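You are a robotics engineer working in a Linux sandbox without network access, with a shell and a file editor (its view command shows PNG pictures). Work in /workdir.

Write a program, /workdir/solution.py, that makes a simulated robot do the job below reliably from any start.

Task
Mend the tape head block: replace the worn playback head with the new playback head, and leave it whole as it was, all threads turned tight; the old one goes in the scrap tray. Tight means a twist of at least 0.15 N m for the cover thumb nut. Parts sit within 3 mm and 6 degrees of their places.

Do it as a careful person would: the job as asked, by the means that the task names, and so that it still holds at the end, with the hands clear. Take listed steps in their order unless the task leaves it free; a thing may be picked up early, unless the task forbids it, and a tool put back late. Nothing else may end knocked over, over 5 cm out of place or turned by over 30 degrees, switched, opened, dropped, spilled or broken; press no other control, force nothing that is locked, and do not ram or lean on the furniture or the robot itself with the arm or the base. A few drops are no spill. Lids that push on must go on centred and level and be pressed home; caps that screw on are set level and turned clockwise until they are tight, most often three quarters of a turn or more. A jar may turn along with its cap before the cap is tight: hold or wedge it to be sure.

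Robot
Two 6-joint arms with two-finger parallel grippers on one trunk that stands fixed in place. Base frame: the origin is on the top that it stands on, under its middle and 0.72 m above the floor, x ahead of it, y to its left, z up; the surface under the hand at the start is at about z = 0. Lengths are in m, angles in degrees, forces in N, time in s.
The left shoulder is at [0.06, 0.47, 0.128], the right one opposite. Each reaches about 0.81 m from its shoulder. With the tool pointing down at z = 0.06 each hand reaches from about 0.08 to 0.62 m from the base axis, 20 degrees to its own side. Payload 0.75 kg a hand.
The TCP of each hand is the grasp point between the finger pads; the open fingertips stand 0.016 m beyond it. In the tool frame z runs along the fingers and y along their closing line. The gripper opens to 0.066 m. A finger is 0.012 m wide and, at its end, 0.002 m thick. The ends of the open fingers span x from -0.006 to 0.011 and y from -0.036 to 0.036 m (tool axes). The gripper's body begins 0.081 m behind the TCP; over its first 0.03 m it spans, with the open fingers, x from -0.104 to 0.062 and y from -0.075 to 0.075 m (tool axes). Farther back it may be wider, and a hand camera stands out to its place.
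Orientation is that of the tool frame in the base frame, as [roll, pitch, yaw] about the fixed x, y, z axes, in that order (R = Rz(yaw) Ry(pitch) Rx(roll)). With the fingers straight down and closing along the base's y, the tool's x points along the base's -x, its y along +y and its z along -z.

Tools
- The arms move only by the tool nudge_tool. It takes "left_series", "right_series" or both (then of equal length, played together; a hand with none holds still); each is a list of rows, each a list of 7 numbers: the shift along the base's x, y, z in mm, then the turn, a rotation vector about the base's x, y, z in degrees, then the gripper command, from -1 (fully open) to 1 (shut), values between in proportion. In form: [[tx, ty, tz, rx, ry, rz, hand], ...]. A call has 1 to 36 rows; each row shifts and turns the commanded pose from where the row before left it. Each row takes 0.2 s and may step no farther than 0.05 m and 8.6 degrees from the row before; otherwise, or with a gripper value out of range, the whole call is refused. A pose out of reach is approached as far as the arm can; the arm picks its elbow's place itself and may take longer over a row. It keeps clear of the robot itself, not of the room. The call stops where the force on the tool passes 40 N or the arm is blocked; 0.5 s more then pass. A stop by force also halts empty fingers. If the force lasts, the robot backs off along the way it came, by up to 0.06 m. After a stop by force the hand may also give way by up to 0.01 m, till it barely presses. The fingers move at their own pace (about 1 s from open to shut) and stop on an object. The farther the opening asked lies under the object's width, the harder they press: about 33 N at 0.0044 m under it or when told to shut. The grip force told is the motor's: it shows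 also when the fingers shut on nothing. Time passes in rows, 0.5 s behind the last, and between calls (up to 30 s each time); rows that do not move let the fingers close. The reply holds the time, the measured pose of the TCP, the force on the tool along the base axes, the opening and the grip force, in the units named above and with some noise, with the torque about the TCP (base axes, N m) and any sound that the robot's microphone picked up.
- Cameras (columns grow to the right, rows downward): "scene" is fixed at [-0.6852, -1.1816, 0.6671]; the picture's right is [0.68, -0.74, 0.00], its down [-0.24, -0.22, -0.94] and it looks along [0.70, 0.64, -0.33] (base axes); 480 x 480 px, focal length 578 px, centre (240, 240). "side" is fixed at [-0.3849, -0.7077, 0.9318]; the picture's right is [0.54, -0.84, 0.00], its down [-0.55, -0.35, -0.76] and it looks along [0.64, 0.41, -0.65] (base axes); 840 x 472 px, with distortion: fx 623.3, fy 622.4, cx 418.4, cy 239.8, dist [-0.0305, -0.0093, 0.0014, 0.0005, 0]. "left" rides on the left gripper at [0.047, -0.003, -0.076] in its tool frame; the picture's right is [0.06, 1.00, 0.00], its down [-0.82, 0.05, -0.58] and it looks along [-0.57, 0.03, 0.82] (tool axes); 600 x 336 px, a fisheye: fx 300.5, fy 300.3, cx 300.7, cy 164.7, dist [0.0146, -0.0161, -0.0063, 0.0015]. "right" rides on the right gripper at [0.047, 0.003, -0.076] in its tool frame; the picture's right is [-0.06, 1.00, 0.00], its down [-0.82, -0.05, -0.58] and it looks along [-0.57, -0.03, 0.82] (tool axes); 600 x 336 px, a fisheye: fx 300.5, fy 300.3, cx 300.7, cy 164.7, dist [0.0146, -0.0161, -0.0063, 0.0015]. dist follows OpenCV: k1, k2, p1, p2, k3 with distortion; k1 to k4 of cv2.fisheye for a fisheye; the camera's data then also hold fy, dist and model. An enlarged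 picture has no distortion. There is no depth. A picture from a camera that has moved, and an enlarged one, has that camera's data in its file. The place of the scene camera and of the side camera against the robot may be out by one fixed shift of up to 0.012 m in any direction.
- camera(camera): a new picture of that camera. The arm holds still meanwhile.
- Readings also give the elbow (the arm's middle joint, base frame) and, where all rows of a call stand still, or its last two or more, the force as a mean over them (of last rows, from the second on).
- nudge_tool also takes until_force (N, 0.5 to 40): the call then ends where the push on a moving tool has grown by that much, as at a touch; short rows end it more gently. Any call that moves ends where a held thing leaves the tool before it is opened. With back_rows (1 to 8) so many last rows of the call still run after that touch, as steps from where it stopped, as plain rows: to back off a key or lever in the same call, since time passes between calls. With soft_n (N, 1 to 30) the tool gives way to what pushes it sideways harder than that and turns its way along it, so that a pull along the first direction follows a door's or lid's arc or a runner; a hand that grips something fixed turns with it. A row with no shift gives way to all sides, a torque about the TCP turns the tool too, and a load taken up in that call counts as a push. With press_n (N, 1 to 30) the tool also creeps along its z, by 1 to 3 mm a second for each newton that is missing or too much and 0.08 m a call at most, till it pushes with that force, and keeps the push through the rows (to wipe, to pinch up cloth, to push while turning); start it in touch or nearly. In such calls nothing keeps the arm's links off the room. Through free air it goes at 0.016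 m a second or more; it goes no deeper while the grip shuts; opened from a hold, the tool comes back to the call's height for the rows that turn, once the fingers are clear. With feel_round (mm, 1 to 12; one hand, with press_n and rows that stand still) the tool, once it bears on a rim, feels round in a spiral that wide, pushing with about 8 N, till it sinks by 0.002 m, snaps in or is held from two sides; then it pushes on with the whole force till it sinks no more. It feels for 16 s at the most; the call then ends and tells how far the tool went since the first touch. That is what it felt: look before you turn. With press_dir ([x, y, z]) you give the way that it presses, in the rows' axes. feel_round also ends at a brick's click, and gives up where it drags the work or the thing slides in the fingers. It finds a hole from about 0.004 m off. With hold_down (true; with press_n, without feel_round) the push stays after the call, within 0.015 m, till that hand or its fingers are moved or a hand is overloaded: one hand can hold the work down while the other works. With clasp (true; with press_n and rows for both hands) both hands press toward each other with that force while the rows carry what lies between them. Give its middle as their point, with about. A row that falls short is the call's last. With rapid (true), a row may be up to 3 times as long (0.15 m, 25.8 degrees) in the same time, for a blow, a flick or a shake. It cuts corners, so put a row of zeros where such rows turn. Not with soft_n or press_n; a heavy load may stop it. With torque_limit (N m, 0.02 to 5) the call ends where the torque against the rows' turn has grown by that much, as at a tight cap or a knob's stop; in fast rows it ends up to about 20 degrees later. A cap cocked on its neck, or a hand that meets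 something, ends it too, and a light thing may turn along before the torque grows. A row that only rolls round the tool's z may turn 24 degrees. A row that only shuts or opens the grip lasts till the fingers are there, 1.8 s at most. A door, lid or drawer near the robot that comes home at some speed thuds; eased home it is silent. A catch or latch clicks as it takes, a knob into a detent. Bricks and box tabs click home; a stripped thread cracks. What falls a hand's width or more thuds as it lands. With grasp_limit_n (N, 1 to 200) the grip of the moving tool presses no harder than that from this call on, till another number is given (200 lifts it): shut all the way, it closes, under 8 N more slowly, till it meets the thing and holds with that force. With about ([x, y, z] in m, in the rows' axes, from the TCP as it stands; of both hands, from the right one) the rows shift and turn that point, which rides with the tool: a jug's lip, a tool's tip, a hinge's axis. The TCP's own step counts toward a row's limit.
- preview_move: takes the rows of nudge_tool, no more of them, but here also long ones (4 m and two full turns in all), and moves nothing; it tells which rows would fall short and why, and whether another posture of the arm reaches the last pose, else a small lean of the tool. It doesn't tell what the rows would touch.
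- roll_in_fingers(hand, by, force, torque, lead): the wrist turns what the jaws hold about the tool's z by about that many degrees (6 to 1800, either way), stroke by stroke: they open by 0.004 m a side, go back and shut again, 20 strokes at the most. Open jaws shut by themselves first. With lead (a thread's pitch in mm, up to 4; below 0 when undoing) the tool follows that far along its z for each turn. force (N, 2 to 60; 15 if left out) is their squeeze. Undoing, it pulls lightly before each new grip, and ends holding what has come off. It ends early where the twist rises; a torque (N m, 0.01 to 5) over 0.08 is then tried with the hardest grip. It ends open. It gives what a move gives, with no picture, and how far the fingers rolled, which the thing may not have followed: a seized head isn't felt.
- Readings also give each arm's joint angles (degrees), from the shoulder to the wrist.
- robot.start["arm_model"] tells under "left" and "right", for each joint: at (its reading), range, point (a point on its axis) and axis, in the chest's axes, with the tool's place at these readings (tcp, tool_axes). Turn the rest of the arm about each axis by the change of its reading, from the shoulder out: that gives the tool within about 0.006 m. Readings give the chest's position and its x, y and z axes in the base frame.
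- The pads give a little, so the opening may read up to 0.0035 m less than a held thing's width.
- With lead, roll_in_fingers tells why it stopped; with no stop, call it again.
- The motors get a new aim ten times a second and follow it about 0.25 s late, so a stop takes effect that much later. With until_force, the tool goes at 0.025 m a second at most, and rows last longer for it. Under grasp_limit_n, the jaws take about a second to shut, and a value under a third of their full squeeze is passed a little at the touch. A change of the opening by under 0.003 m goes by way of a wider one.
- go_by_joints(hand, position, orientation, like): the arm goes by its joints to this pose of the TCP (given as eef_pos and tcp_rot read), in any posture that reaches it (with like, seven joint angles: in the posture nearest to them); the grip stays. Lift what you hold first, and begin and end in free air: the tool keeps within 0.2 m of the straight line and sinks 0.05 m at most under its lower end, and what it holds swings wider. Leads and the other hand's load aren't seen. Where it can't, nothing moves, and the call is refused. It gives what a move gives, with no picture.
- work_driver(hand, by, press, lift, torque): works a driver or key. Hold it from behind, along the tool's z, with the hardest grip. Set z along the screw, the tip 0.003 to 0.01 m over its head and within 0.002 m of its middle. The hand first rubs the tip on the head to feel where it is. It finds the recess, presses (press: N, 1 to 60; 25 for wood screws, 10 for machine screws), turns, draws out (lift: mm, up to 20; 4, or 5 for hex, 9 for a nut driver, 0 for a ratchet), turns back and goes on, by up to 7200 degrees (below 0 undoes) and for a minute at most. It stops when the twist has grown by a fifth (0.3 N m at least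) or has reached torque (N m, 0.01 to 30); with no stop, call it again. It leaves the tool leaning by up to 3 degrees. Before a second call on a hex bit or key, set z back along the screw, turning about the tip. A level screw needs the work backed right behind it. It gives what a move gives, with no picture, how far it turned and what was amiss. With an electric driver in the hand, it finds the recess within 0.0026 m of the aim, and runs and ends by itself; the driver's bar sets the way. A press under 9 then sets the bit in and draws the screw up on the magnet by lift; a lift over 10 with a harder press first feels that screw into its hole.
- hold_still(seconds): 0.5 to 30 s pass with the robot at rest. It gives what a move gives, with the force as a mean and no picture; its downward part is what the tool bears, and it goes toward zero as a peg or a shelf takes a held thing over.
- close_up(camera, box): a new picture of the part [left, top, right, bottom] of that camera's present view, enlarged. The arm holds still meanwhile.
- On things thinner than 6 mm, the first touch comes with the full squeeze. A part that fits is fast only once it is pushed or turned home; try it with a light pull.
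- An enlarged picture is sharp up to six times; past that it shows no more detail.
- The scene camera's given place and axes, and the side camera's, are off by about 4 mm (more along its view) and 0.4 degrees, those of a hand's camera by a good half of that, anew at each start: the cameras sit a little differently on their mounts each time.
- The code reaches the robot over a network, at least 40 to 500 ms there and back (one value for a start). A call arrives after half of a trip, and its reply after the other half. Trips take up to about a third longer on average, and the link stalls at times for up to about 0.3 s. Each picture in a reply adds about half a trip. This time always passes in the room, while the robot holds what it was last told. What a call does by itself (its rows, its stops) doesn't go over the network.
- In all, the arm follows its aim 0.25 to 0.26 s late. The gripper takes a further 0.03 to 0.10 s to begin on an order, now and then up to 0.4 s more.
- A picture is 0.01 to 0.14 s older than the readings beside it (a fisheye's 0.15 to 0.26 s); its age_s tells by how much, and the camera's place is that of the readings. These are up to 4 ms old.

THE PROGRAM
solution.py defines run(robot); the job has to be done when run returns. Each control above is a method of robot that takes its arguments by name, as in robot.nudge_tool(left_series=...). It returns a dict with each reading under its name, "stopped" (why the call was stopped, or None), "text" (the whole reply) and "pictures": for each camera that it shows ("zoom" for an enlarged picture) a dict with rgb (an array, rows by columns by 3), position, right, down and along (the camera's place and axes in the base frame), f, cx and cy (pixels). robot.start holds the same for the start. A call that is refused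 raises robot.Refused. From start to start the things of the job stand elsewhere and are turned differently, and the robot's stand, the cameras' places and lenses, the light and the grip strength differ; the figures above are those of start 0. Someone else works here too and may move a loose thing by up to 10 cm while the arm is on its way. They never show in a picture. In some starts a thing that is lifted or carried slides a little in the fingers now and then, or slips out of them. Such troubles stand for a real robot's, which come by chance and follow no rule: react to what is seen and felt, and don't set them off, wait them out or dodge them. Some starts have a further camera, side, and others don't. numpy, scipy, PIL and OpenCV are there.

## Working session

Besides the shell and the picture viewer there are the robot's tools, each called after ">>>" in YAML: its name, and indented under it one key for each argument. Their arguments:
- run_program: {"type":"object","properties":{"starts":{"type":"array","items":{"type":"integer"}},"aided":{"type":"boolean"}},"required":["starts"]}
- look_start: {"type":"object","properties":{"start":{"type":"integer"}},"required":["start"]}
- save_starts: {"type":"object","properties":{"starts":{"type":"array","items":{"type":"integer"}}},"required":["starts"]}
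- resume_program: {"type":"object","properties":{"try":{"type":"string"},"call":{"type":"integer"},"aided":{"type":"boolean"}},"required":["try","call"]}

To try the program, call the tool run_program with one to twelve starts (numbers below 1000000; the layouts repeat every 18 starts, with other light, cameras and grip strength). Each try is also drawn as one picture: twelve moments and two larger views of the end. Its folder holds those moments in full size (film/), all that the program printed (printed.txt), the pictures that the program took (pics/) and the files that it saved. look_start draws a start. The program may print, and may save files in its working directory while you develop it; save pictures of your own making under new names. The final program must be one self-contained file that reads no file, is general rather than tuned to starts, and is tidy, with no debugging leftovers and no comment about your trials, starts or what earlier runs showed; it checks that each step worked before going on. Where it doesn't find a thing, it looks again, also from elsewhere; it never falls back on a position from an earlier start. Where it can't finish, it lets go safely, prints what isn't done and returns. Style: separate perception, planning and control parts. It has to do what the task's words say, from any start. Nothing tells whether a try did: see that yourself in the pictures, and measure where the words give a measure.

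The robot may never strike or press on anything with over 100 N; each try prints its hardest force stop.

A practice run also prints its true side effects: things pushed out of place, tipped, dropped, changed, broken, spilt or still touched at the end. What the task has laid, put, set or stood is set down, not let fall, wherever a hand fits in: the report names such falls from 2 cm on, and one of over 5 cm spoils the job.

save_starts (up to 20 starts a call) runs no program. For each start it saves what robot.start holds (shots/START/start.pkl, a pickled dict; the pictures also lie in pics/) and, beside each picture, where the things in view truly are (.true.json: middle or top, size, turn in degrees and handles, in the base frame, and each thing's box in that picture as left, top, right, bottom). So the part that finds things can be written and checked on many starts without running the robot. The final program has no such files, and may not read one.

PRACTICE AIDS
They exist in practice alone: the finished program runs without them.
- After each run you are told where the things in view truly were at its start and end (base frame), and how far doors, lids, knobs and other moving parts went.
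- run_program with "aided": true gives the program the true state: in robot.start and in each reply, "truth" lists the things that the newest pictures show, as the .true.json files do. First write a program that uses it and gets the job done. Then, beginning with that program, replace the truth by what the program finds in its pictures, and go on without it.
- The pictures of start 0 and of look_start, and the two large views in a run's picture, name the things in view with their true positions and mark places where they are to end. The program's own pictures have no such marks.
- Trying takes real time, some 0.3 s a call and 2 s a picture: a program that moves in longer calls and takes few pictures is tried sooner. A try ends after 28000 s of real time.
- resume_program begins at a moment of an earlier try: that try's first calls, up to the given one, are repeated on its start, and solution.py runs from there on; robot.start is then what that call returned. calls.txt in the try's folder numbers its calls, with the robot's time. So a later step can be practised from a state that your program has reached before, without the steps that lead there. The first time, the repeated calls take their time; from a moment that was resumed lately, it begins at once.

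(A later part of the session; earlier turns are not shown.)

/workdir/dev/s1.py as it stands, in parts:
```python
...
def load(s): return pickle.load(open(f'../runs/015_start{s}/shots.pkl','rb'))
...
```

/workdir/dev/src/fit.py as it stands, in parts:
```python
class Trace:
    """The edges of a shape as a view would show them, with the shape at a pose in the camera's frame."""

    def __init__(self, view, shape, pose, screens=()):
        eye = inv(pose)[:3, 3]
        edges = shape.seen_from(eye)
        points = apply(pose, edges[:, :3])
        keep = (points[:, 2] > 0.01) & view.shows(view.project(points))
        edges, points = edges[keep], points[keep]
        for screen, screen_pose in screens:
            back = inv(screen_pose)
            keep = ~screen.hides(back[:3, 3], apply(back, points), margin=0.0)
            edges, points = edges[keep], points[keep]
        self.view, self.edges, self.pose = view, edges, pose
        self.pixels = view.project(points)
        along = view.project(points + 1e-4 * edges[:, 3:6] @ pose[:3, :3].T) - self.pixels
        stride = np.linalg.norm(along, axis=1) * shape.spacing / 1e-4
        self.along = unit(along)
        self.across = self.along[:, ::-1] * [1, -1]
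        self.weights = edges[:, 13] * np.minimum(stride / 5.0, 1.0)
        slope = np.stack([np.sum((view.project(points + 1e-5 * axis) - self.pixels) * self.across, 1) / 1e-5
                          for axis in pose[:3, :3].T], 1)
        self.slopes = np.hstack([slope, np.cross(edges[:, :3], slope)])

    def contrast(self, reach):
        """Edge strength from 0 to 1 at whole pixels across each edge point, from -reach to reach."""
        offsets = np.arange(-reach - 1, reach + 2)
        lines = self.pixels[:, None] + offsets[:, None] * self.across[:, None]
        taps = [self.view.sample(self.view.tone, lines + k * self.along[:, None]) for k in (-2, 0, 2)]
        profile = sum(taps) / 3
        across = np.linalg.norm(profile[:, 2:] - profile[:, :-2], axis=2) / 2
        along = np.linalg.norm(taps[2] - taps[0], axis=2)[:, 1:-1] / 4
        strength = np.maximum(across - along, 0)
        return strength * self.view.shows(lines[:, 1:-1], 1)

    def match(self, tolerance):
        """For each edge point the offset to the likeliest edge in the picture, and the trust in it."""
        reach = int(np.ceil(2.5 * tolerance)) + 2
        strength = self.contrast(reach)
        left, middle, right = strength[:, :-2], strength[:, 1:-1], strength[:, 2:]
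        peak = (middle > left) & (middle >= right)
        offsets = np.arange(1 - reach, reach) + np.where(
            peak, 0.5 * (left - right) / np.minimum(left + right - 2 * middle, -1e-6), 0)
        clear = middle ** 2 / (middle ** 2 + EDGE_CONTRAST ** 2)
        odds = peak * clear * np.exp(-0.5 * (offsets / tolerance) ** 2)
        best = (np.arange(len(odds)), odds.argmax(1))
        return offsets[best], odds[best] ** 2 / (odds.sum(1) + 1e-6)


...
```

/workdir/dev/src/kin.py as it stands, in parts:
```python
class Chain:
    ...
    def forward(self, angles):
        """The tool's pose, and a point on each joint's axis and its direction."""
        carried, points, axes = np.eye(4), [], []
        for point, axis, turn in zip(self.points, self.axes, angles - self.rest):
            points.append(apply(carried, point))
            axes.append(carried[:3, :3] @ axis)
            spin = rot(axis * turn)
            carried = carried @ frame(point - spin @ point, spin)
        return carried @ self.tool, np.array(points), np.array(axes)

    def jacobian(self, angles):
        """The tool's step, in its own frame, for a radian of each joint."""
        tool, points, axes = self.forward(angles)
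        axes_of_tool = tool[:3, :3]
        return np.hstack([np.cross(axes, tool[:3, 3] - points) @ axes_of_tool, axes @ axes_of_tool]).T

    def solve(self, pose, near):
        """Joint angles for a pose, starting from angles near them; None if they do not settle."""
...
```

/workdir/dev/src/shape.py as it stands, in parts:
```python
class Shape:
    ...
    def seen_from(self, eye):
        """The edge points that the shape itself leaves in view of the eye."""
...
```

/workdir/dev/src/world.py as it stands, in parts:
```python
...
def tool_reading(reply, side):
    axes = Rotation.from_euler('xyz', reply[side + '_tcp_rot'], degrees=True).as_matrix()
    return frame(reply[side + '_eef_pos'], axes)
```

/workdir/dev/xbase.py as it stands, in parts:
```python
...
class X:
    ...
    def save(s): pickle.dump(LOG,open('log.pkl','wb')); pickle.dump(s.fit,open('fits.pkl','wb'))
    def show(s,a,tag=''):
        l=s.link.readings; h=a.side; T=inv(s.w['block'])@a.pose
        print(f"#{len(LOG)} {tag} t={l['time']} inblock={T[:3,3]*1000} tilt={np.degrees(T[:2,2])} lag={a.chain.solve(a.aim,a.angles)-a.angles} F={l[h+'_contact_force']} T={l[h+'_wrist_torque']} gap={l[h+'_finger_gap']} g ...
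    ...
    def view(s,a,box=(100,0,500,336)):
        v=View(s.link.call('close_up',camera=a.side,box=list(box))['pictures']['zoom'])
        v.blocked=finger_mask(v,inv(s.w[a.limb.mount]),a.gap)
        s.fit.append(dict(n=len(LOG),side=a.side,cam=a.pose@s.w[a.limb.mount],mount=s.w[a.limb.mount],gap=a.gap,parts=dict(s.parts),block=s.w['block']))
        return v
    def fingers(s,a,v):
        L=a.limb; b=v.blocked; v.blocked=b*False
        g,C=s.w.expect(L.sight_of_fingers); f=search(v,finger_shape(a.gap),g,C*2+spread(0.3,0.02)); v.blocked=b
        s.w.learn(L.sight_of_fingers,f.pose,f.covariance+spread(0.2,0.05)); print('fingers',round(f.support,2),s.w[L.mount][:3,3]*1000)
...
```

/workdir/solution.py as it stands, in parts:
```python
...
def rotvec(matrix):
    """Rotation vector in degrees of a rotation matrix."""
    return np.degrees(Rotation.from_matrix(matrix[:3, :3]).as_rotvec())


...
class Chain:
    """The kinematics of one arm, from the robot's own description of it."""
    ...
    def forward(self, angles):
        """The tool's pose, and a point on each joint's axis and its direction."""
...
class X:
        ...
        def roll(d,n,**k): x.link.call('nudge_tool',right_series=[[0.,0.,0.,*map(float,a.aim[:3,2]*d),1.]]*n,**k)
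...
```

View /tmp/m1.png

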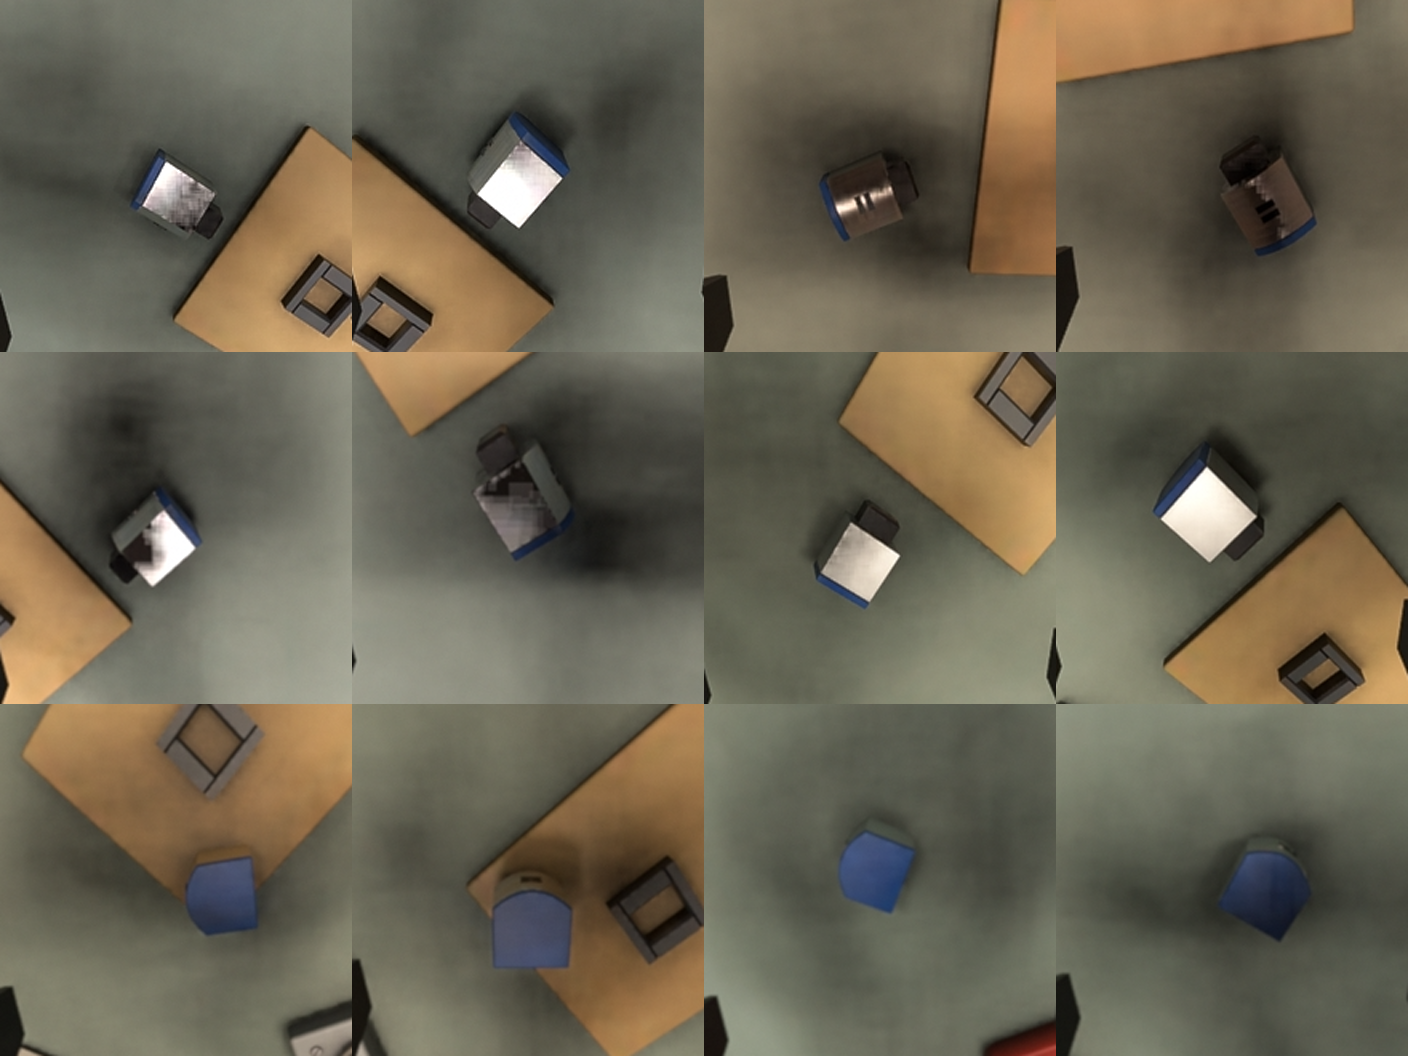

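```bash
cd /workdir/dev; python - <<'E'
from lib import *
np.set_printoptions(precision=4)
for s in (0,5,11):
    st=pickle.load(open(f'../shots/{s}/start.pkl','rb'))
    for side in ('left','right'):
        c=Chain(st['arm_model'][side],np.array(st['chest position']))
        T,p,a=c.forward(np.zeros(6))
        print(s,side,'sh',p[1],'el',p[2]-p[1],'wr',p[4]-p[2],'tcp',T[:3,3]-p[4],'j1',p[0],rotvec(T),a[:,1:].ravel().round(2))
print(st['arm_model']['left']); print(st['chest position'],st['chest axes'])
E
sed -n 1,200p /workdir/solution.py | tail -5; tail -40 /workdir/solution.py
```

```text
0 left sh [0.06   0.4699 0.1278] el [ 0.0596 -0.      0.3001] wr [0.0001 0.     0.2999] tcp [-0.     -0.      0.1997] j1 [0.06   0.4699 0.0798] [ 0.002  -0.0426 -0.055 ] [ 0. -1.  1.  0.  1.  0. -0. -1.  1.  0.  0. -1.]
0 right sh [ 0.06   -0.4701  0.1278] el [0.0595 0.     0.3   ] wr [-0.0001 -0.0001  0.3   ] tcp [-0.     -0.      0.1998] j1 [ 0.06   -0.4701  0.0798] [ 0.0176 -0.0382  0.0425] [ 0.  1.  1.  0.  1. -0. -0.  1.  1.  0. -0.  1.]
5 left sh [0.0599 0.4699 0.1279] el [ 0.0595 -0.      0.3   ] wr [-0.0001 -0.      0.3   ] tcp [-0.0001  0.0001  0.1998] j1 [0.0599 0.4699 0.0799] [-0.0425 -0.0297 -0.0404] [ 0. -1.  1.  0.  1. -0.  0. -1.  1. -0. -0. -1.]
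5 right sh [ 0.0599 -0.4701  0.1279] el [ 0.0595 -0.0001  0.3   ] wr [-0.0001  0.0001  0.3   ] tcp [-0.0001 -0.0001  0.1998] j1 [ 0.0599 -0.4701  0.0799] [ 0.0435 -0.0263  0.0535] [ 0.  1.  1.  0.  1.  0. -0.  1.  1.  0. -0.  1.]
11 left sh [0.06   0.4699 0.1279] el [ 0.0595 -0.      0.3   ] wr [-0.   0.   0.3] tcp [-0.0001  0.0001  0.1997] j1 [0.06   0.4699 0.0799] [-0.0342 -0.0245 -0.0488] [ 0. -1.  1.  0.  1.  0. -0. -1.  1.  0. -0. -1.]
11 right sh [ 0.06   -0.4701  0.1279] el [ 0.0595 -0.      0.3   ] wr [0.  0.  0.3] tcp [-0.     -0.      0.1997] j1 [ 0.06   -0.4701  0.0799] [ 0.0318 -0.0306  0.0456] [ 0.  1.  1.  0.  1.  0.  0.  1.  1. -0. -0.  1.]
{'at': [53.4, 25.07, 0.0, 55.34, 0.03, 100.27, 53.26], 'range': [[-175.0, 175.0], [-104.0, 70.0], [0.0, 0.0], [2.0, 178.0], [-175.0, 175.0], [-105.0, 126.0], [-175.0, 175.0]], 'point': [[0.06, 0.47, -0.048], [0.06, 0.47, 0.0], [0.06, 0.47, 0.0], [0.1679, 0.3247, 0.2465], [0.2855, 0.1663, 0.2799], [0.3443, 0.0872, 0.2965], [0.3435, 0.0881, 0.1918]], 'axis': [[0.0, 0.0, -1.0], [0.8028, 0.5962, 0.0], [0.0, 0.0, 0.0], [0.8028, 0.5962, 0.0], [-0.5879, 0.7916, -0.1666], [0.8029, 0.5961, -0.0006], [0.0076, -0.0092, 0.9999]], 'slides': [False, False, False, False, False, False, False], 'tcp': [0.3429, 0.089, 0.0968], 'tool_axes': [[-1.0, 0.0018, 0.0068], [0.0019, 1.0, 0.0092], [-0.0068, 0.0092, -0.9999]]}
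[0.0, -0.0001, 0.1279] [[1.0, 0.0, 0.0], [0.0, 1.0, 0.0], [0.0, 0.0, 1.0]]
    def project(self, points):
        """Pixels of points given in the camera's frame."""
        points = np.asarray(points, float)
        k = self.dist
        if self.fisheye:
        s.travel(a,raised(s.w[name]@G,0.07),0.12); s.thing(a,name,shape)
        a.slide(raised(s.w[name]@G,0.022),0.015); s.thing(a,name,shape); s.settle(a,raised(s.w[name]@G,0.02),across=0.8*MM,along=2*MM); a.slide(s.w[name]@G)
        a.set_fingers(0,grasp_limit_n=30); H=inv(a.pose)@s.w[name]; print('gap',a.gap,'in hand',H[:3,3]*1000)
        H[1,3]=0; s.held=shape; A=adjoint(inv(H)); s.w.declare('held',H,A@spread((0.7,0.3,0.7),(0.5,1.0,1.0))@A.T)
        a.slide(raised(a.pose,0.02)); s.inhand(a,s.view(a))
    def truly(s,name):
        B=[t for t in LOG[-1][2]['truth'] if t['name']=='head block plate']
        for t in LOG[-1][2]['truth']:
            if t['name']==name: print('    truth',name,apply(inv(s.w['block']),t['centre'])*1000,wrap(t['yaw']-yaw_of(s.w['block'])),t['tilt'],'block',B and (B[0]['centre'],B[0]['yaw']))
    def insert(s,a,seat,gap,force,name):
        def T(h): return raised(s.w['block']@seat,h*MM)@inv(s.w['held'])
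        s.travel(a,T(gap+15),0.14); v=s.view(a); s.inhand(a,v); s.block(a,v)
        a.slide(T(gap+3)); v=s.view(a); s.inhand(a,v); s.block(a,v); s.settle(a,T(gap+3),across=0.35*MM,along=1.5*MM)
        r=a.touch(T(-6),force); s.show(a,'touch'); print('   part in block',(inv(s.w['block']@seat)@a.pose@s.w['held'])[:3,3]*1000); s.view(a); s.truly(name)
        return T
def run(robot):
    st=pickle.load(open('/workdir/shots/4/start.pkl','rb')); live=robot.start; robot.start=st
    x=X(robot); a=x.arms['right']
    n,x.w.values,x.w.slots,x.w.covariance,x.link.readings,a.aim,a.aim_known,a.opening,x.parts=pickle.load(open('/workdir/runs/016_start4/ck_nutopen.pkl','rb'))
    def st(tag):
        l=x.link.readings; t=[t for t in LOG[-1][2]['truth'] if t['name']=='cover thumb nut' and t['centre'][2]>0.05]; B=[t for t in LOG[-1][2]['truth'] if t['name']=='head block plate']
        print(tag,'t',l['time'],'tcp',(inv(x.w['block'])@a.pose)[:3,3]*1000,'j6 %.1f'%a.angles[5],'T',l['right_wrist_torque'],'gap',a.gap,l['right_grasp_force'],t and (t[0]['centre'][2],t[0]['yaw']),B and (B[0]['centre'][:2],B[0]['yaw']),(l['stopped'] or '')[:70],[s for s in l['text'].splitlines() if 'heard' in s])
    try:
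        a.slide(raised(a.pose,0.025),0.01); a.find_aim()
        stop=None; q=a.angles; q[5]=-80; a.swing(joint_track(a.limb,a.angles,q))
        for g,z in enumerate((88,86,84,84,84)):
            T=x.at(88,0,z,60); q=a.solve(T); q[5]=-80; T=a.limb.tool(q); a.slide(T); x.settle(a,T,across=0.7*MM,along=2*MM); c=a.command_for(a.angles)
            for k in range(2):
                stop=a.strokes(c,-80,164,0.03,2,grasp_limit_n=10,torque_limit=0.12); st(f'g{g}')
                if stop: break
            x.view(a); st('view')
            if stop: break
        a.set_fingers(0.03); a.slide(raised(a.pose,0.02),0.01); a.find_aim(); q=a.angles; q[5]=-80; a.swing(joint_track(a.limb,a.angles,q)); T=x.at(88,0,84,60); q=a.solve(T); q[5]=-80; T=a.limb.tool(q); a.slide(raised(T,0.02)); a.slide(T); x.settle(a,T,across=0.7*MM,along=2*MM)
        a.set_fingers(0,grasp_limit_n=30); st('grip')
        def roll(d,n,**k): x.link.call('nudge_tool',right_series=[[0.,0.,0.,*map(float,a.aim[:3,2]*d),1.]]*n,**k)
        roll(3,30,torque_limit=0.2); st('tl0.2'); x.link.call('hold_still',seconds=0.6); st('hold'); x.view(a); st('view')
        for i in range(12):
            roll(1.5 if i<6 else 4,1); st(f'more{i}')
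        x.view(a); st('view')
    finally: x.save()
```

```bash
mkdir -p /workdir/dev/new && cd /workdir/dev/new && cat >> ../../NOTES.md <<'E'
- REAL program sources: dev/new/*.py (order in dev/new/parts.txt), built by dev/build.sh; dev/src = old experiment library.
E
cat > 00_head.py <<'E'
"""Mends the tape head block: takes it apart, swaps the worn playback head for the new one and rebuilds it.

The hand cameras find every part by fitting a model of its edges. The same fits calibrate the soft arms as they work.
Lengths are in metres and angles in degrees; the outlines of the models are in millimetres.
"""
from dataclasses import dataclass

import cv2
import numpy as np
from scipy import ndimage
from scipy.spatial.transform import Rotation

MM = 0.001
UP = np.array([0.0, 0.0, 1.0])


class Trouble(Exception):
    """A step did not work out."""
E
cat > 01_geom.py <<'E'
# ======================================================================================================================
# Geometry
# ======================================================================================================================

def unit(vector):
    vector = np.asarray(vector, float)
    return vector / np.maximum(np.linalg.norm(vector, axis=-1, keepdims=True), 1e-12)


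def wrap(degrees):
    return (degrees + 180.0) % 360.0 - 180.0


def rot(vector):
    """The rotation matrix of a rotation vector in degrees."""
    return cv2.Rodrigues(np.radians(np.asarray(vector, float)))[0]


def frame(position=(0, 0, 0), axes=None):
    pose = np.eye(4)
    pose[:3, 3] = position
    if axes is not None:
        pose[:3, :3] = axes
    return pose


def flat(x, y, z=0.0, yaw=0.0):
    """A level frame."""
    return frame((x, y, z), rot((0, 0, yaw)))


def inv(pose):
    return frame(-pose[:3, :3].T @ pose[:3, 3], pose[:3, :3].T)


def apply(pose, points):
    return np.asarray(points, float) @ pose[:3, :3].T + pose[:3, 3]


def raised(pose, height):
    return flat(0, 0, height) @ pose


def drawn_back(tool, distance):
    """The tool's pose moved back along its fingers."""
    return tool @ flat(0, 0, -distance)


def twist(step):
    """The frame displaced by a step (shift in m, turn in radians)."""
    return frame(step[:3], rot(np.degrees(step[3:])))


def untwist(pose):
    return np.concatenate([pose[:3, 3], Rotation.from_matrix(pose[:3, :3]).as_rotvec()])


def apart(pose, other):
    """The distance and the angle between two poses."""
    step = untwist(inv(pose) @ other)
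    return np.linalg.norm(step[:3]), np.degrees(np.linalg.norm(step[3:]))


def adjoint(pose):
    """Carries a small step from the pose's own frame into its parent frame."""
    matrix = np.zeros((6, 6))
    matrix[:3, :3] = matrix[3:, 3:] = pose[:3, :3]
    matrix[:3, 3:] = np.cross(pose[:3, 3], pose[:3, :3].T).T
    return matrix


def spread(shift_mm, turn_deg, axes=None):
    """The covariance of a step with these standard deviations, along the axes of a frame if one is given."""
    sigma = np.concatenate([np.broadcast_to(shift_mm, 3) * MM, np.radians(np.broadcast_to(turn_deg, 3))])
    carry = np.eye(6) if axes is None else adjoint(axes)
    return carry @ np.diag(sigma ** 2) @ carry.T


def plane_grid(xs, ys, z):
    return np.stack(np.broadcast_arrays(xs[:, None], ys[None], z), -1)
E
cat > 02_shape.py <<'E'
# ======================================================================================================================
# Perception: models of the things
# ======================================================================================================================

class Shape:
    """A rigid thing as convex solids, which hide what is behind them, with points on its edges and coloured faces."""

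    def __init__(self, spacing=2.0):
        self.spacing = spacing * MM
        self.solids = []
        self.edges = np.zeros((0, 14))  # point, tangent, two face normals, whether the surface is smooth, weight
        self.paint = np.zeros((0, 7))  # point, normal, area

    @property
    def corners(self):
        return np.vstack([corners for *_, corners in self.solids])

    def _edge(self, a, b, normal_a, normal_b, smooth, weight):
        if weight > 0:
            length = np.linalg.norm(b - a)
            count = max(1, round(length / self.spacing))
            rest = [*(b - a) / length, *normal_a, *normal_b, smooth, weight * min(1.0, 1.5 * length / self.spacing)]
            points = a + np.outer((np.arange(count) + 0.5) / count, b - a)
            self.edges = np.vstack([self.edges, np.hstack([points, np.tile(rest, (count, 1))])])

    def _face(self, corner, side_a, side_b):
        """Colours a parallelogram."""
        shares = [(np.arange(count) + 0.5) / count
                  for count in (1 + int(np.linalg.norm(side) / (4 * self.spacing)) for side in (side_a, side_b))]
        points = corner + plane_grid(*shares, 0).reshape(-1, 3)[:, :2] @ [side_a, side_b]
        normal = np.cross(side_a, side_b)
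        rest = [*unit(normal), np.linalg.norm(normal) / len(points)]
        self.paint = np.vstack([self.paint, np.hstack([points, np.tile(rest, (len(points), 1))])])

    def _solid(self, planes, offsets, corners):
        middle = (corners.min(0) + corners.max(0)) / 2
        self.solids.append((planes, offsets, middle, np.linalg.norm(corners - middle, axis=1).max(), corners))

    def prism(self, outline, bottom, top, weights=(1, 1, 1), painted=False):
        """Adds an upright prism; the weights tell how well its bottom, side and top edges show."""
        ring = np.asarray(outline, float) * MM
        along = np.roll(ring, -1, 0) - ring
        normals = unit(np.column_stack([along[:, 1], -along[:, 0], 0 * along[:, 0]]))
        low, high = at_height(ring, bottom * MM), at_height(ring, top * MM)
        for i, normal in enumerate(normals):
            j = (i + 1) % len(ring)
            self._edge(low[i], low[j], normal, -UP, False, weights[0])
            self._edge(low[i], high[i], normal, normals[i - 1], normal @ normals[i - 1] > 0.85, weights[1])
            self._edge(high[i], high[j], normal, UP, False, weights[2])
            if painted:
                self._face(low[i], low[j] - low[i], high[i] - low[i])
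        if painted:
            self._face(high.min(0), *np.diag(np.ptp(high, axis=0))[:2])
        offsets = np.concatenate([np.sum(normals * low, 1), [top * MM, -bottom * MM]])
        self._solid(np.vstack([normals, UP, -UP]), offsets, np.vstack([low, high]))
        return self

    def mark(self, points, normal=UP, weight=1.0, closed=True):
        """Adds a line drawn on a face."""
        points = np.asarray(points, float) * MM
        for i in range(len(points) - (not closed)):
            self._edge(points[i], points[(i + 1) % len(points)], normal, normal, False, weight)
        return self

    def add(self, other, pose, painted=False):
        """Adds another shape at a pose."""
        def carried(rows, vectors):
            turned = [rows[:, k:k + 3] @ pose[:3, :3].T for k in range(3, 3 + 3 * vectors, 3)]
            return np.hstack([apply(pose, rows[:, :3]), *turned, rows[:, 3 + 3 * vectors:]])
        self.edges = np.vstack([self.edges, carried(other.edges, 3)])
        if painted:
            self.paint = np.vstack([self.paint, carried(other.paint, 1)])
        for planes, offsets, _, _, corners in other.solids:
            planes = planes @ pose[:3, :3].T
            self._solid(planes, offsets + planes @ pose[:3, 3], apply(pose, corners))
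        return self

    def hides(self, eye, points, margin=-0.15 * MM):
        """Which of the points the solids, grown by a margin, hide from the eye."""
        hidden = np.zeros(len(points), bool)
        rays = points - eye
        directions = unit(rays)
        for planes, offsets, middle, radius, _ in self.solids:
            miss = np.sum((middle - eye) ** 2) - (directions @ (middle - eye)) ** 2
            near = np.flatnonzero((miss < (radius + abs(margin)) ** 2) & ~hidden)
            if len(near):
                rate = rays[near] @ planes.T
                rate[np.abs(rate) < 1e-12] = 1e-12
                crossing = (offsets + margin - planes @ eye) / rate
                enter = np.where(rate < 0, crossing, 0).max(1)
                leave = np.where(rate > 0, crossing, 1).min(1)
                hidden[near[enter < np.minimum(leave, 1)]] = True
        return hidden

    def edges_seen_from(self, eye):
        """The edge points that the shape itself leaves in view of the eye."""
        sight = unit(eye - self.edges[:, :3])
        a, b = np.sum(self.edges[:, 6:9] * sight, 1), np.sum(self.edges[:, 9:12] * sight, 1)
        edges = self.edges[np.where(self.edges[:, 12] > 0, (a > 0) != (b > 0), np.maximum(a, b) > 0.03)]
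        return edges[~self.hides(eye, edges[:, :3])]

    def paint_seen_from(self, eye):
        """The coloured points in view of the eye, and the area that each of them shows to it."""
        areas = self.paint[:, 6] * np.sum(self.paint[:, 3:6] * unit(eye - self.paint[:, :3]), 1)
        shown = (areas > 0) & ~self.hides(eye, self.paint[:, :3])
        return self.paint[shown, :3], areas[shown]


def rectangle(length, width, x=0.0, y=0.0):
    return np.array([[-1, -1], [1, -1], [1, 1], [-1, 1]]) * [length / 2, width / 2] + [x, y]


def circle(diameter, x=0.0, y=0.0, sides=24):
    angles = np.arange(sides) * 2 * np.pi / sides
    return np.column_stack([np.cos(angles), np.sin(angles)]) * diameter / 2 * (1 + 3.3 / sides ** 2) + [x, y]


def at_height(outline, z):
    return np.column_stack([outline, np.full(len(outline), z)])
E
cat > 03_models.py <<'E'
STUDS = (-88.0, 88.0)
PLAY = 48.0


def head_shape():
    """A tape head standing on its plug, its curved face toward -y."""
    def outline(half):
        radius = (half ** 2 + 4.8 ** 2) / (2 * 4.8)
        angles = np.linspace(-1, 1, 9) * np.arcsin(half / radius)
        face = np.column_stack([radius * np.sin(angles), radius * (1 - np.cos(angles)) - half])
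        return np.vstack([face, [[half, half], [-half, half]]])
    shape = Shape(1.5).prism(rectangle(12, 12), 0.7, 7, (0.5, 0.7, 0)).prism(outline(10.7), 7, 29, (0.7, 0.7, 0))
    return shape.prism(outline(10.85), 29, 31.9, (1, 0.7, 1), painted=True)


def plate_shape():
    """The head block without the parts that come off, its tape guides toward -y."""
    shape = Shape(2.5).prism(rectangle(209.2, 119.1), 4.3, 15.8, (0.5, 0.5, 1))
    for side in (-1, 1):
        for y in (-51.2, 51.2):
            shape.mark(at_height(circle(5.2, side * 96.3, y, 12), 17.2))
        shape.prism(circle(16, side * 80, -41), 17, 41.3, (0, 0, 0))
        shape.prism(circle(20, side * 80, -41), 41.3, 43.3, (0, 0, 1))
        shape.mark(at_height(circle(8.45, side * 80, -41, 12), 43.3))
    for x in STUDS:
        shape.prism(circle(13.5, x, 0), 17, 58, (0, 0.5, 0.7)).prism(circle(6, x, 0, 12), 58, 73.3, (0, 0.3, 0.3))
    for x in (-PLAY, 0, PLAY):
        shape.prism(rectangle(24.1, 24.1, x), 17, 26.3, (1, 0.7, 0.5))
        shape.mark(at_height(rectangle(13.8, 13.8, x), 26.3), weight=0.3)
    for x in (-PLAY, 0):
        shape.add(head_shape(), flat(x * MM, 0, 19 * MM))
    return shape


def cover_shape():
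    shape = Shape(2.5).prism(rectangle(200, 47.7), 0.4, 4, painted=True)
    for x in STUDS:
        shape.mark(at_height(circle(7.5, x, 0, 16), 4))
    return shape.prism(rectangle(55, 14.6), 4, 17.8, (0.5, 0.5, 0.7))


def nut_shape():
    shape = Shape(1.5).prism(circle(20.8), 0.2, 15.1, (0.7, 0.7, 1))
    for z, normal in ((15.1, UP), (0.2, -UP)):
        shape.mark(at_height(circle(6.7, sides=12), z), normal)
    return shape


def shield_shape():
    """The hum shield, open below, its window toward -y."""
    shape = Shape(1.5).prism(rectangle(31.2, 31.2), 0.3, 39, (1, 0.7, 0.8), painted=True)
    shape.mark(at_height(rectangle(26, 26), 0.3), -UP)
    window = [(-12.6, -15.6, 12), (12.6, -15.6, 12), (12.6, -15.6, 35.4), (-12.6, -15.6, 35.4)]
    return shape.mark(window, np.array([0.0, -1.0, 0.0]))


def tray_shape():
    shape = Shape(2.5).prism(rectangle(124, 104), 0, 4, (0, 0, 0.5), painted=True)
    for side in (-1, 1):
        shape.prism(rectangle(3, 104, side * 63.5, 0), 0, 22, (0.5, 0, 0.8))
        shape.prism(rectangle(124, 3, 0, side * 53.5), 0, 22, (0.5, 0, 0.8))
    return shape


def finger_shape(gap):
    """The outline of the fingertips as the hand's camera sees it, in the tool's frame."""
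    shape = Shape(1.5)
    for side in (-1, 1):
        for line in ([(9.1, 0, 15.5), (-1.05, 0, 14.9), (-15.5, 3.9, -27.3)], [(9.1, 1.1, 15.5), (14.7, 13.3, -12.6)]):
            shape.mark((np.array(line) + [0, gap / MM / 2, 0]) * [1, side, 1], unit([0.57, 0, -0.82]), closed=False)
    return shape


FINGER_PIECES = (
    ((9.1, 0, 15.5), (-1.05, 0, 14.9), (9.1, 1.1, 15.5), (-27.5, 7.1, -62), (20, 25, -39), (21.5, 4.5, -44)),
    ((21.5, 4.5, -44), (27, 5, -50), (27.5, 70, -50), (-27.5, 7.1, -62), (-10, 70, -70), (25, 5, -66)),
)


def finger_points(gap, pieces=FINGER_PIECES, steps=8):
    """For each convex piece of the two fingers, points that fill it, in the tool's frame."""
    shares = np.linspace(0, 1, steps)[:, None, None, None]
    for side in (-1, 1):
        for piece in pieces:
            corners = (np.array(piece) * MM + [0, gap / 2, 0]) * [1, side, 1]
            yield (corners * shares + corners[:, None] * (1 - shares)).reshape(-1, 3)
E
cat > 04_view.py <<'E'
# ======================================================================================================================
# Perception: pictures
# ======================================================================================================================

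# Hue, its leeway and the least saturation of each colour, all taken against the colour of the table.
COLOURS = {'teal': (163, 22, 0.22), 'red': (-4, 14, 0.6), 'blue': (120, 22, 0.28), 'brass': (-70, 20, 0.35),
           'brown': (-20, 22, 0.18), 'wood': (-45, 20, 0.22)}


def ramp(value, low, high):
    return np.clip((value - low) / (high - low), 0, 1)


class View:
    """A picture with its camera."""

    def __init__(self, picture):
        rgb = picture['rgb'][:, :, :3].astype(np.float32)
        self.size = np.array(rgb.shape[1::-1])
        axes = np.column_stack([picture['right'], picture['down'], picture['along']])
        self.pose_as_read = frame(picture['position'], Rotation.from_matrix(axes).as_matrix())
        self.focal = np.array([picture['f'], picture.get('fy', picture['f'])])
        self.centre = np.array([picture['cx'], picture['cy']]) - 0.5
        self.fisheye = np.asarray(picture['dist'], float) if picture.get('model') == 'fisheye' else None
        self.tone = cv2.GaussianBlur(np.sqrt(rgb + 8), (0, 0), 0.7)
        soft = cv2.GaussianBlur(rgb, (0, 0), 1.0) + 6
        self.chroma, self.light = np.log(soft[..., ::2] / soft[..., 1:2]), soft.mean(2)
        self.blocked = np.zeros(rgb.shape[:2], bool)

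    def project(self, points):
        """The pixels of points given in the camera's frame."""
        if self.fisheye is None:
            plane = np.clip(points[..., :2] / np.maximum(points[..., 2:], 1e-4), -50, 50)
        else:
            radius = np.maximum(np.hypot(points[..., 0], points[..., 1]), 1e-9)
            angle = np.minimum(np.arctan2(radius, points[..., 2]), 1.45)
            plane = points[..., :2] * (angle * np.polyval([*self.fisheye[::-1], 1], angle ** 2) / radius)[..., None]
        return plane * self.focal + self.centre

    def block_fingers(self, tool_in_camera, gap):
        """Rules out the pixels that the fingers cover, and the dark corners of the lens."""
        mask = np.zeros(self.blocked.shape, np.uint8)
        for points in finger_points(gap):
            points = apply(tool_in_camera, points)
            pixels = np.rint(np.clip(self.project(points[points[:, 2] > 0.004]), -4000, 4000)).astype(np.int32)
            cv2.fillConvexPoly(mask, cv2.convexHull(pixels), 1)
        self.blocked = ndimage.binary_dilation(mask, iterations=int(3 + self.focal[0] / 200))
        if self.fisheye is not None:
            rows, columns = np.indices(mask.shape)
            self.blocked |= np.hypot(columns - self.centre[0], rows - self.centre[1]) > self.focal[0]

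    def shows(self, pixels, border=3):
        """Which pixels lie in the picture and clear of the fingers."""
        inside = np.all((pixels >= border) & (pixels <= self.size - 1 - border), -1)
        index = np.clip(np.rint(pixels), 0, self.size - 1).astype(int)
        return inside & ~self.blocked[index[..., 1], index[..., 0]]

    def likeness(self, colour, table):
        """How well each pixel matches a colour, from 0 to 1, given the chroma and brightness of the table."""
        chroma = self.chroma - table[:2].astype(np.float32)
        saturation, light = np.linalg.norm(chroma, axis=2), self.light / np.float32(table[2])
        if colour == 'table':
            return ramp(saturation, 0.1, 0.05) * ramp(light, 0.25, 0.35)
        if colour == 'dark':
            return ramp(light, 0.5, 0.4)
        if colour is None:
            return ramp(saturation, 0.06, 0.12)
        hue, leeway, least = COLOURS[colour]
        miss = np.abs(wrap(np.degrees(np.arctan2(chroma[..., 1], chroma[..., 0])) - hue))
        return ramp(miss, 1.5 * leeway, leeway) * ramp(saturation, 0.7 * least, 1.2 * least)


def sample(image, pixels):
    pixels = pixels.astype(np.float32)
    return cv2.remap(image, pixels[..., 0], pixels[..., 1], cv2.INTER_LINEAR, borderMode=cv2.BORDER_REPLICATE)
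E
python - <<'E'
s=open('/workdir/dev/src/fit.py').read()
s=s.replace("shape.seen_from(eye)","shape.edges_seen_from(eye)").replace("self.view.sample(","sample(")
print(len(s))
E
cat > 05_fit.py <<'E'
# ======================================================================================================================
# Perception: fitting models to pictures
# ======================================================================================================================

def clarity(strength):
    """How sure an edge of this strength is, from 0 to 1."""
    return strength ** 2 / (strength ** 2 + 0.25 ** 2)


class Trace:
    """The edges of a shape as a view would show them, with the shape at a pose in the camera's frame."""

    def __init__(self, view, shape, pose, screens=()):
        edges = shape.edges_seen_from(inv(pose)[:3, 3])
        points = apply(pose, edges[:, :3])
        keep = (points[:, 2] > 0.01) & view.shows(view.project(points))
        for screen, screen_pose in screens:
            back = inv(screen_pose)
            keep[keep] = ~screen.hides(back[:3, 3], apply(back, points[keep]), margin=0.0)
        edges, points = edges[keep], points[keep]
        self.view, self.pixels = view, view.project(points)
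        along = view.project(points + 1e-4 * edges[:, 3:6] @ pose[:3, :3].T) - self.pixels
        self.along = unit(along)
        self.across = self.along[:, ::-1] * [1, -1]
        self.weights = edges[:, 13] * np.minimum(np.linalg.norm(along, axis=1) * shape.spacing / 1e-4 / 5.0, 1.0)
        slope = np.stack([np.sum((view.project(points + 1e-5 * axis) - self.pixels) * self.across, 1) / 1e-5
                          for axis in pose[:3, :3].T], 1)
        self.slopes = np.hstack([slope, np.cross(edges[:, :3], slope)])

    def contrast(self, reach):
        """The strength of edges at whole pixels across each edge point, from -reach to reach."""
        lines = self.pixels[:, None] + np.arange(-reach - 1, reach + 2)[:, None] * self.across[:, None]
        taps = [sample(self.view.tone, lines + k * self.along[:, None]) for k in (-2, 0, 2)]
        profile = sum(taps) / 3
        across = np.linalg.norm(profile[:, 2:] - profile[:, :-2], axis=2) / 2
        along = np.linalg.norm(taps[2] - taps[0], axis=2)[:, 1:-1] / 4
        return np.maximum(across - along, 0) * self.view.shows(lines[:, 1:-1], 1)

    def match(self, tolerance):
        """For each edge point the offset to the likeliest edge in the picture, and the trust in it."""
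        reach = int(np.ceil(2.5 * tolerance)) + 2
        strength = self.contrast(reach)
        left, middle, right = strength[:, :-2], strength[:, 1:-1], strength[:, 2:]
        peak = (middle > left) & (middle >= right)
        offsets = np.arange(1 - reach, reach) + peak * (left - right) / np.minimum(left + right - 2 * middle, -1e-6) / 2
        odds = peak * clarity(middle) * np.exp(-0.5 * (offsets / tolerance) ** 2)
        best = (np.arange(len(odds)), odds.argmax(1))
        return offsets[best], odds[best] ** 2 / (odds.sum(1) + 1e-6)


@dataclass
class Fit:
    """A pose, its covariance in its own frame, and the share of the shape's edges that the picture bears out."""
    pose: np.ndarray
    covariance: np.ndarray
    support: float


def refine(view, shape, guess, prior, screens, start, tolerances=(5, 3.5, 2.5, 1.8, 1.2, 1.0, 1.0)):
    """Draws the shape's edges onto those in the picture, held to a guess by a prior covariance."""
    pose, stiffness = start, np.linalg.inv(prior)
    for tolerance in tolerances:
        trace = Trace(view, shape, pose, screens)
        if trace.weights.sum() < 6:
            return Fit(guess, prior, 0.0)
        offsets, trust = trace.match(tolerance)
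        pull, step = untwist(inv(pose) @ guess), np.zeros(6)
        for _ in range(3):
            misfit = (offsets - trace.slopes @ step) / tolerance
            weights = trust * trace.weights / (1 + misfit ** 2) / (4 * tolerance ** 2)
            information = trace.slopes.T @ (trace.slopes * weights[:, None]) + stiffness
            step = np.linalg.solve(information, trace.slopes.T @ (weights * offsets) + stiffness @ pull)
        pose = pose @ twist(step)
    return Fit(pose, np.linalg.inv(information), float(np.average(trust, weights=trace.weights)))


def search(view, shape, guess, prior, screens=()):
    """Looks through the spread of the prior, from coarse to fine, and refines the best poses found there."""
    trace = Trace(view, shape, guess, screens)
    if trace.weights.sum() < 6:
        return Fit(guess, prior, 0.0)
    root = np.linalg.cholesky(prior)
    slopes = trace.slopes @ root
    wander = np.sqrt(np.average(np.sum(slopes ** 2, 1), weights=trace.weights))
    if wander < 2.0:
        return refine(view, shape, guess, prior, screens, guess, (3, 2, 1.4, 1.0, 1.0))
    reach = int(min(3.5 * wander, 120)) + 4
    chosen = np.arange(0, len(slopes), max(1, len(slopes) // 350))
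    clear = clarity(trace.contrast(reach)[chosen])
    clear = np.maximum(clear - cv2.blur(clear, (21, 1)), 0).astype(np.float32)
    slopes, weights = slopes[chosen], trace.weights[chosen] / trace.weights[chosen].sum()
    gram = slopes.T @ (slopes * weights[:, None])
    random = np.random.default_rng(0)
    pool, blur = random.normal(size=(4000, 6)) * 1.2, max(wander / 4, 1.5)
    while True:
        field = cv2.GaussianBlur(clear, (0, 0), sigmaX=blur, sigmaY=1e-3) * blur
        index = np.clip(np.rint(pool @ slopes.T).astype(int) + reach, 0, 2 * reach)
        scores = field[np.arange(len(field)), index] @ weights - 0.002 * np.sum(pool ** 2, 1)
        rest, best = pool[np.argsort(-scores)[:600]], []
        while len(rest) and len(best) < 12:
            best.append(rest[0])
            rest = rest[np.sum((rest - rest[0]) @ gram * (rest - rest[0]), 1) > max(blur, 2.5) ** 2]
        if blur <= 1.5:
            break
        jitter = np.linalg.cholesky(np.linalg.inv(gram * 3 / blur ** 2 + np.eye(6)))
        pool = np.vstack([best] + [centre + random.normal(size=(200, 6)) @ jitter.T for centre in best])
        blur = max(blur / 1.6, 1.5)
    fits = [refine(view, shape, guess, prior, screens, guess @ twist(root @ draw)) for draw in best[:3]]
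    return max(fits, key=lambda fit: fit.support)


class Sweep:
    """Slides a shape, lying in various ways, over a square of the table and scores it at every place."""
    DIRECTIONS = 12

    def __init__(self, view, camera, colour, shape, centre, radius):
        self.view, self.camera, self.colour, self.shape, self.centre = view, camera, colour, shape, centre
        extent = np.linalg.norm(shape.corners, axis=1).max()
        pixel = np.linalg.norm(camera[:3, 3] - centre) / view.focal[0]
        self.cell = max(min(extent / 30, 3 * MM), 2 * pixel)
        self.reach, self.border = int(radius / self.cell), int(extent / self.cell) + 2
        self.tone = cv2.GaussianBlur(view.tone, (0, 0), 0.35 * self.cell / pixel)
        self.layers = {}

    def layer(self, level):
        """What speaks for an edge in each direction, and last for the colour, in a plane above the square."""
        if level not in self.layers:
            steps = np.arange(-self.reach - self.border, self.reach + self.border + 1) * self.cell
            points = plane_grid(self.centre[0] + steps, self.centre[1] + steps, level * self.cell)
            pixels = self.view.project(apply(inv(self.camera), points))
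            down, right = np.gradient(sample(self.tone, pixels), axis=(0, 1))
            maps = []
            for angle in np.arange(self.DIRECTIONS) * np.pi / self.DIRECTIONS:
                across, along = (np.linalg.norm(down * np.float32(a) + right * np.float32(b), axis=2)
                                 for a, b in ((-np.sin(angle), np.cos(angle)), (np.cos(angle), np.sin(angle))))
                clear = clarity(np.maximum(across - 1.5 * along, 0) / 2)
                maps.append(clear - 0.6 * cv2.blur(clear, (9, 9)) - 0.15)
            maps.append(sample(self.colour, pixels) - 0.35)
            self.layers[level] = np.array(maps) * self.view.shows(pixels)
        return self.layers[level]

    def best_place(self, rest):
        """The highest score of the shape turned and raised as in the given pose, and where it has it."""
        eye = inv(rest) @ [*self.camera[:3, 3] - [*self.centre[:2], 0], 1]
        edges = self.shape.edges_seen_from(eye[:3])
        stride = 1 + len(edges) // 140
        points, tangents = apply(rest, edges[::stride, :3]), edges[::stride, 3:6] @ rest[:3, :3].T
        sight = points - (rest @ eye)[:3]
        tangents -= sight * tangents[:, 2:] / sight[:, 2:]
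        kinds = np.rint(np.arctan2(tangents[:, 1], tangents[:, 0]) / np.pi * self.DIRECTIONS) % self.DIRECTIONS
        weights = edges[::stride, 13] * stride * np.minimum(np.linalg.norm(tangents, axis=1), 1) * self.shape.spacing
        paint, areas = self.shape.paint_seen_from(eye[:3])
        cells = np.rint(np.vstack([points, apply(rest, paint)]) / self.cell).astype(int) + [self.border, self.border, 0]
        kinds = np.concatenate([kinds, np.full(len(paint), -1)]).astype(int)
        weights = np.concatenate([weights, areas / (8 * self.cell)]).astype(np.float32)
        size = 2 * self.reach + 1
        scores = np.zeros((size, size), np.float32)
        for (x, y, level), kind, weight in zip(cells.tolist(), kinds, weights):
            scores += weight * self.layer(level)[kind, x:x + size, y:y + size]
        best = np.array(np.unravel_index(scores.argmax(), scores.shape))
        return scores.max(), self.centre[:2] + (best - self.reach) * self.cell
E
cat > 06_kin.py <<'E'
# ======================================================================================================================
# Perception: where the arms and the things are
# ======================================================================================================================

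def tool_reading(reply, side):
    return frame(reply[side + '_eef_pos'], Rotation.from_euler('xyz', reply[side + '_tcp_rot'], True).as_matrix())


class Chain:
    """The kinematics of an arm with a waist, a shoulder, an elbow and a wrist whose three axes meet."""
    AXES = np.eye(3)[[2, 1, 1, 2, 1, 2]]

    def __init__(self, model, chest):
        rest, self.limits, points, axes = (np.delete(model[key], 2, 0) for key in ('at', 'range', 'point', 'axis'))
        self.shoulder = points[1] + chest
        self.upper, self.fore, self.hand = np.linalg.norm(np.diff([*points[[1, 2, 4]], model['tcp']], axis=0), axis=1)
        upper = points[2] - points[1]
        self.crook = np.degrees(np.arctan2(upper @ np.cross(axes[1], UP), upper[2])) - rest[1]
        self.links = np.outer([0, self.upper, self.fore, 0, 0, self.hand], UP)
        self.links[1] = rot((0, self.crook, 0)) @ self.links[1]

    def joints(self, angles):
        """The tool's pose, and a point on each joint's axis and its direction."""
        point, turned, points, axes = self.shoulder, np.eye(3), [], []
        for axis, angle, link in zip(self.AXES, angles, self.links):
            points.append(point)
            axes.append(turned @ axis)
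            turned = turned @ rot(axis * angle)
            point = point + turned @ link
        return frame(point, turned), np.array(points), np.array(axes)

    def forward(self, angles):
        return self.joints(angles)[0]

    def jacobian(self, angles):
        """The tool's step, in its own frame, for a radian of each joint."""
        tool, points, axes = self.joints(angles)
        return np.hstack([np.cross(axes, tool[:3, 3] - points) @ tool[:3, :3], axes @ tool[:3, :3]]).T

    def wrist(self, poses):
        """The middle of the wrist, from the shoulder."""
        return poses[..., :3, 3] - self.hand * poses[..., :3, 2] - self.shoulder

    def span(self, bend):
        """The distance from shoulder to wrist with the elbow bent that far."""
        return np.sqrt(self.upper ** 2 + self.fore ** 2 + 2 * self.upper * self.fore * np.cos(np.radians(bend)))

    def inverse(self, poses):
        """The joint angles, elbow up, of one pose or many; the arm is stretched toward a pose out of reach."""
        x, y, z = np.moveaxis(self.wrist(poses), -1, 0)
        waist = np.arctan2(y, x)
        cosine = (x * x + y * y + z * z - self.upper ** 2 - self.fore ** 2) / (2 * self.upper * self.fore)
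        bend = np.arccos(np.clip(cosine, -1, 1))
        upper = np.arctan2(np.hypot(x, y), z) - np.arctan2(np.sin(bend), self.upper / self.fore + np.cos(bend))
        rows = [poses[..., k, :3] for k in range(3)]
        for angle, (a, b) in ((waist, (0, 1)), (upper + bend, (2, 0))):
            cos, sin = np.cos(angle)[..., None], np.sin(angle)[..., None]
            rows[a], rows[b] = cos * rows[a] + sin * rows[b], cos * rows[b] - sin * rows[a]
        wrist = (np.arctan2(rows[1][..., 2], rows[0][..., 2]), np.arccos(np.clip(rows[2][..., 2], -1, 1)),
                 np.arctan2(rows[2][..., 1], -rows[2][..., 0]))
        return np.degrees(np.stack([waist, upper, bend, *wrist], -1)) + [0, -self.crook, self.crook, 0, 0, 0]

    def leeway(self, angles):
        """How far each joint is from the end of its range, a straight elbow or wrist counting as an end."""
        lows = np.maximum(self.limits[:, 0], [-180, -180, self.crook + 3, -180, 3, -180])
        return np.minimum(angles - lows, self.limits[:, 1] - angles)
E
cat > 07_world.py <<'E'
class World:
    """A Kalman filter over the errors of the arms and cameras and the poses of the things."""

    def __init__(self):
        self.values, self.slots = {}, {}
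        self.covariance = np.zeros((0, 0))

    def __getitem__(self, name):
        return self.values[name]

    def declare(self, name, value, covariance):
        """Takes in a pose or a vector, forgetting what was known of it."""
        if name not in self.slots:
            self.slots[name] = slice(len(self.covariance), len(self.covariance) + len(covariance))
            self.covariance = np.pad(self.covariance, (0, len(covariance)))
        slot = self.slots[name]
        self.values[name] = value
        self.covariance[slot, :] = self.covariance[:, slot] = 0
        self.covariance[slot, slot] = covariance

    def loosen(self, name, covariance):
        self.covariance[self.slots[name], self.slots[name]] += covariance

    def _matrix(self, slopes):
        matrix = np.zeros((6, len(self.covariance)))
        for name, slope in slopes.items():
            matrix[:, self.slots[name]] += slope
        return matrix

    def expect(self, model):
        """The pose that the model of a measurement predicts, and its covariance."""
        pose, slopes = model(self.values)
        matrix = self._matrix(slopes)
        return pose, matrix @ self.covariance @ matrix.T

    def learn(self, model, fit):
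        """Takes in a measured pose."""
        values, change = self.values, np.zeros(len(self.covariance))
        noise = fit.covariance + spread(0.1, 0.03)
        for _ in range(3):
            pose, slopes = model(values)
            matrix = self._matrix(slopes)
            gain = np.linalg.solve(matrix @ self.covariance @ matrix.T + noise, matrix @ self.covariance).T
            change = gain @ (untwist(inv(pose) @ fit.pose) + matrix @ change)
            values = {name: value @ twist(change[self.slots[name]]) if value.ndim == 2
                      else value + change[self.slots[name]] for name, value in self.values.items()}
        rest = np.eye(len(change)) - gain @ matrix
        self.values, self.covariance = values, rest @ self.covariance @ rest.T + gain @ noise @ gain.T


class Limb:
    """Where an arm and its camera truly are, given what the motors read."""

    def __init__(self, side, start, world):
        self.side, self.world = side, world
        self.chain = Chain(start['arm_model'][side], np.array(start['chest position']))
        self.joints, self.mount = side + ' joints', side + ' mount'
        self.table_colour, self.learnt_at = None, None
        mount = inv(tool_reading(start, side)) @ View(start['pictures'][side]).pose_as_read
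        world.declare(self.mount, mount, spread(2.2, 0.25))
        world.declare(self.joints, np.zeros(8), np.diag(np.radians([2, 2, 2, 2, 2, 2, 4, 4]) ** 2))

    def levers(self, angles):
        """The lever of the hand's weight about each joint."""
        tool, points, axes = self.chain.joints(angles)
        return np.sum(np.cross(tool[:3, 3] - 0.09 * tool[:3, 2] - points, -UP) * axes, 1)

    def error_slopes(self, angles):
        """How each joint's error grows with its offset and with the give of shoulder and elbow under weight."""
        return np.hstack([np.eye(6), np.diag(self.levers(angles))[:, 1:3]])

    def true_angles(self, angles, values=None):
        return angles + np.degrees(self.error_slopes(angles) @ (values or self.world.values)[self.joints])

    def readings_for(self, true):
        """What the motors read when the joints truly stand at these angles."""
        angles = true
        for _ in range(3):
            angles = angles + true - self.true_angles(angles)
        return angles

    def tool(self, angles):
        return self.chain.forward(self.true_angles(angles))

    def moved_to(self, angles):
        """Trusts the joints' errors less, the farther the joints have gone since these were last measured."""
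        if self.learnt_at is not None:
            travel = np.append(np.abs(angles - self.learnt_at), [0, 0])
            self.world.loosen(self.joints, np.diag(np.radians(0.008) ** 2 * travel))
        self.learnt_at = angles

    def sight_of(self, name, angles):
        """The model of a thing's pose in the camera's frame."""
        def model(values):
            true = self.true_angles(angles, values)
            in_tool = inv(self.chain.forward(true)) @ values[name]
            in_camera = inv(values[self.mount]) @ in_tool
            joints = -adjoint(inv(in_tool)) @ self.chain.jacobian(true) @ self.error_slopes(angles)
            return in_camera, {name: np.eye(6), self.mount: -adjoint(inv(in_camera)), self.joints: joints}
        return model

    def sight_of_held(self, name):
        """The same for a thing whose pose is kept in the tool's frame."""
        def model(values):
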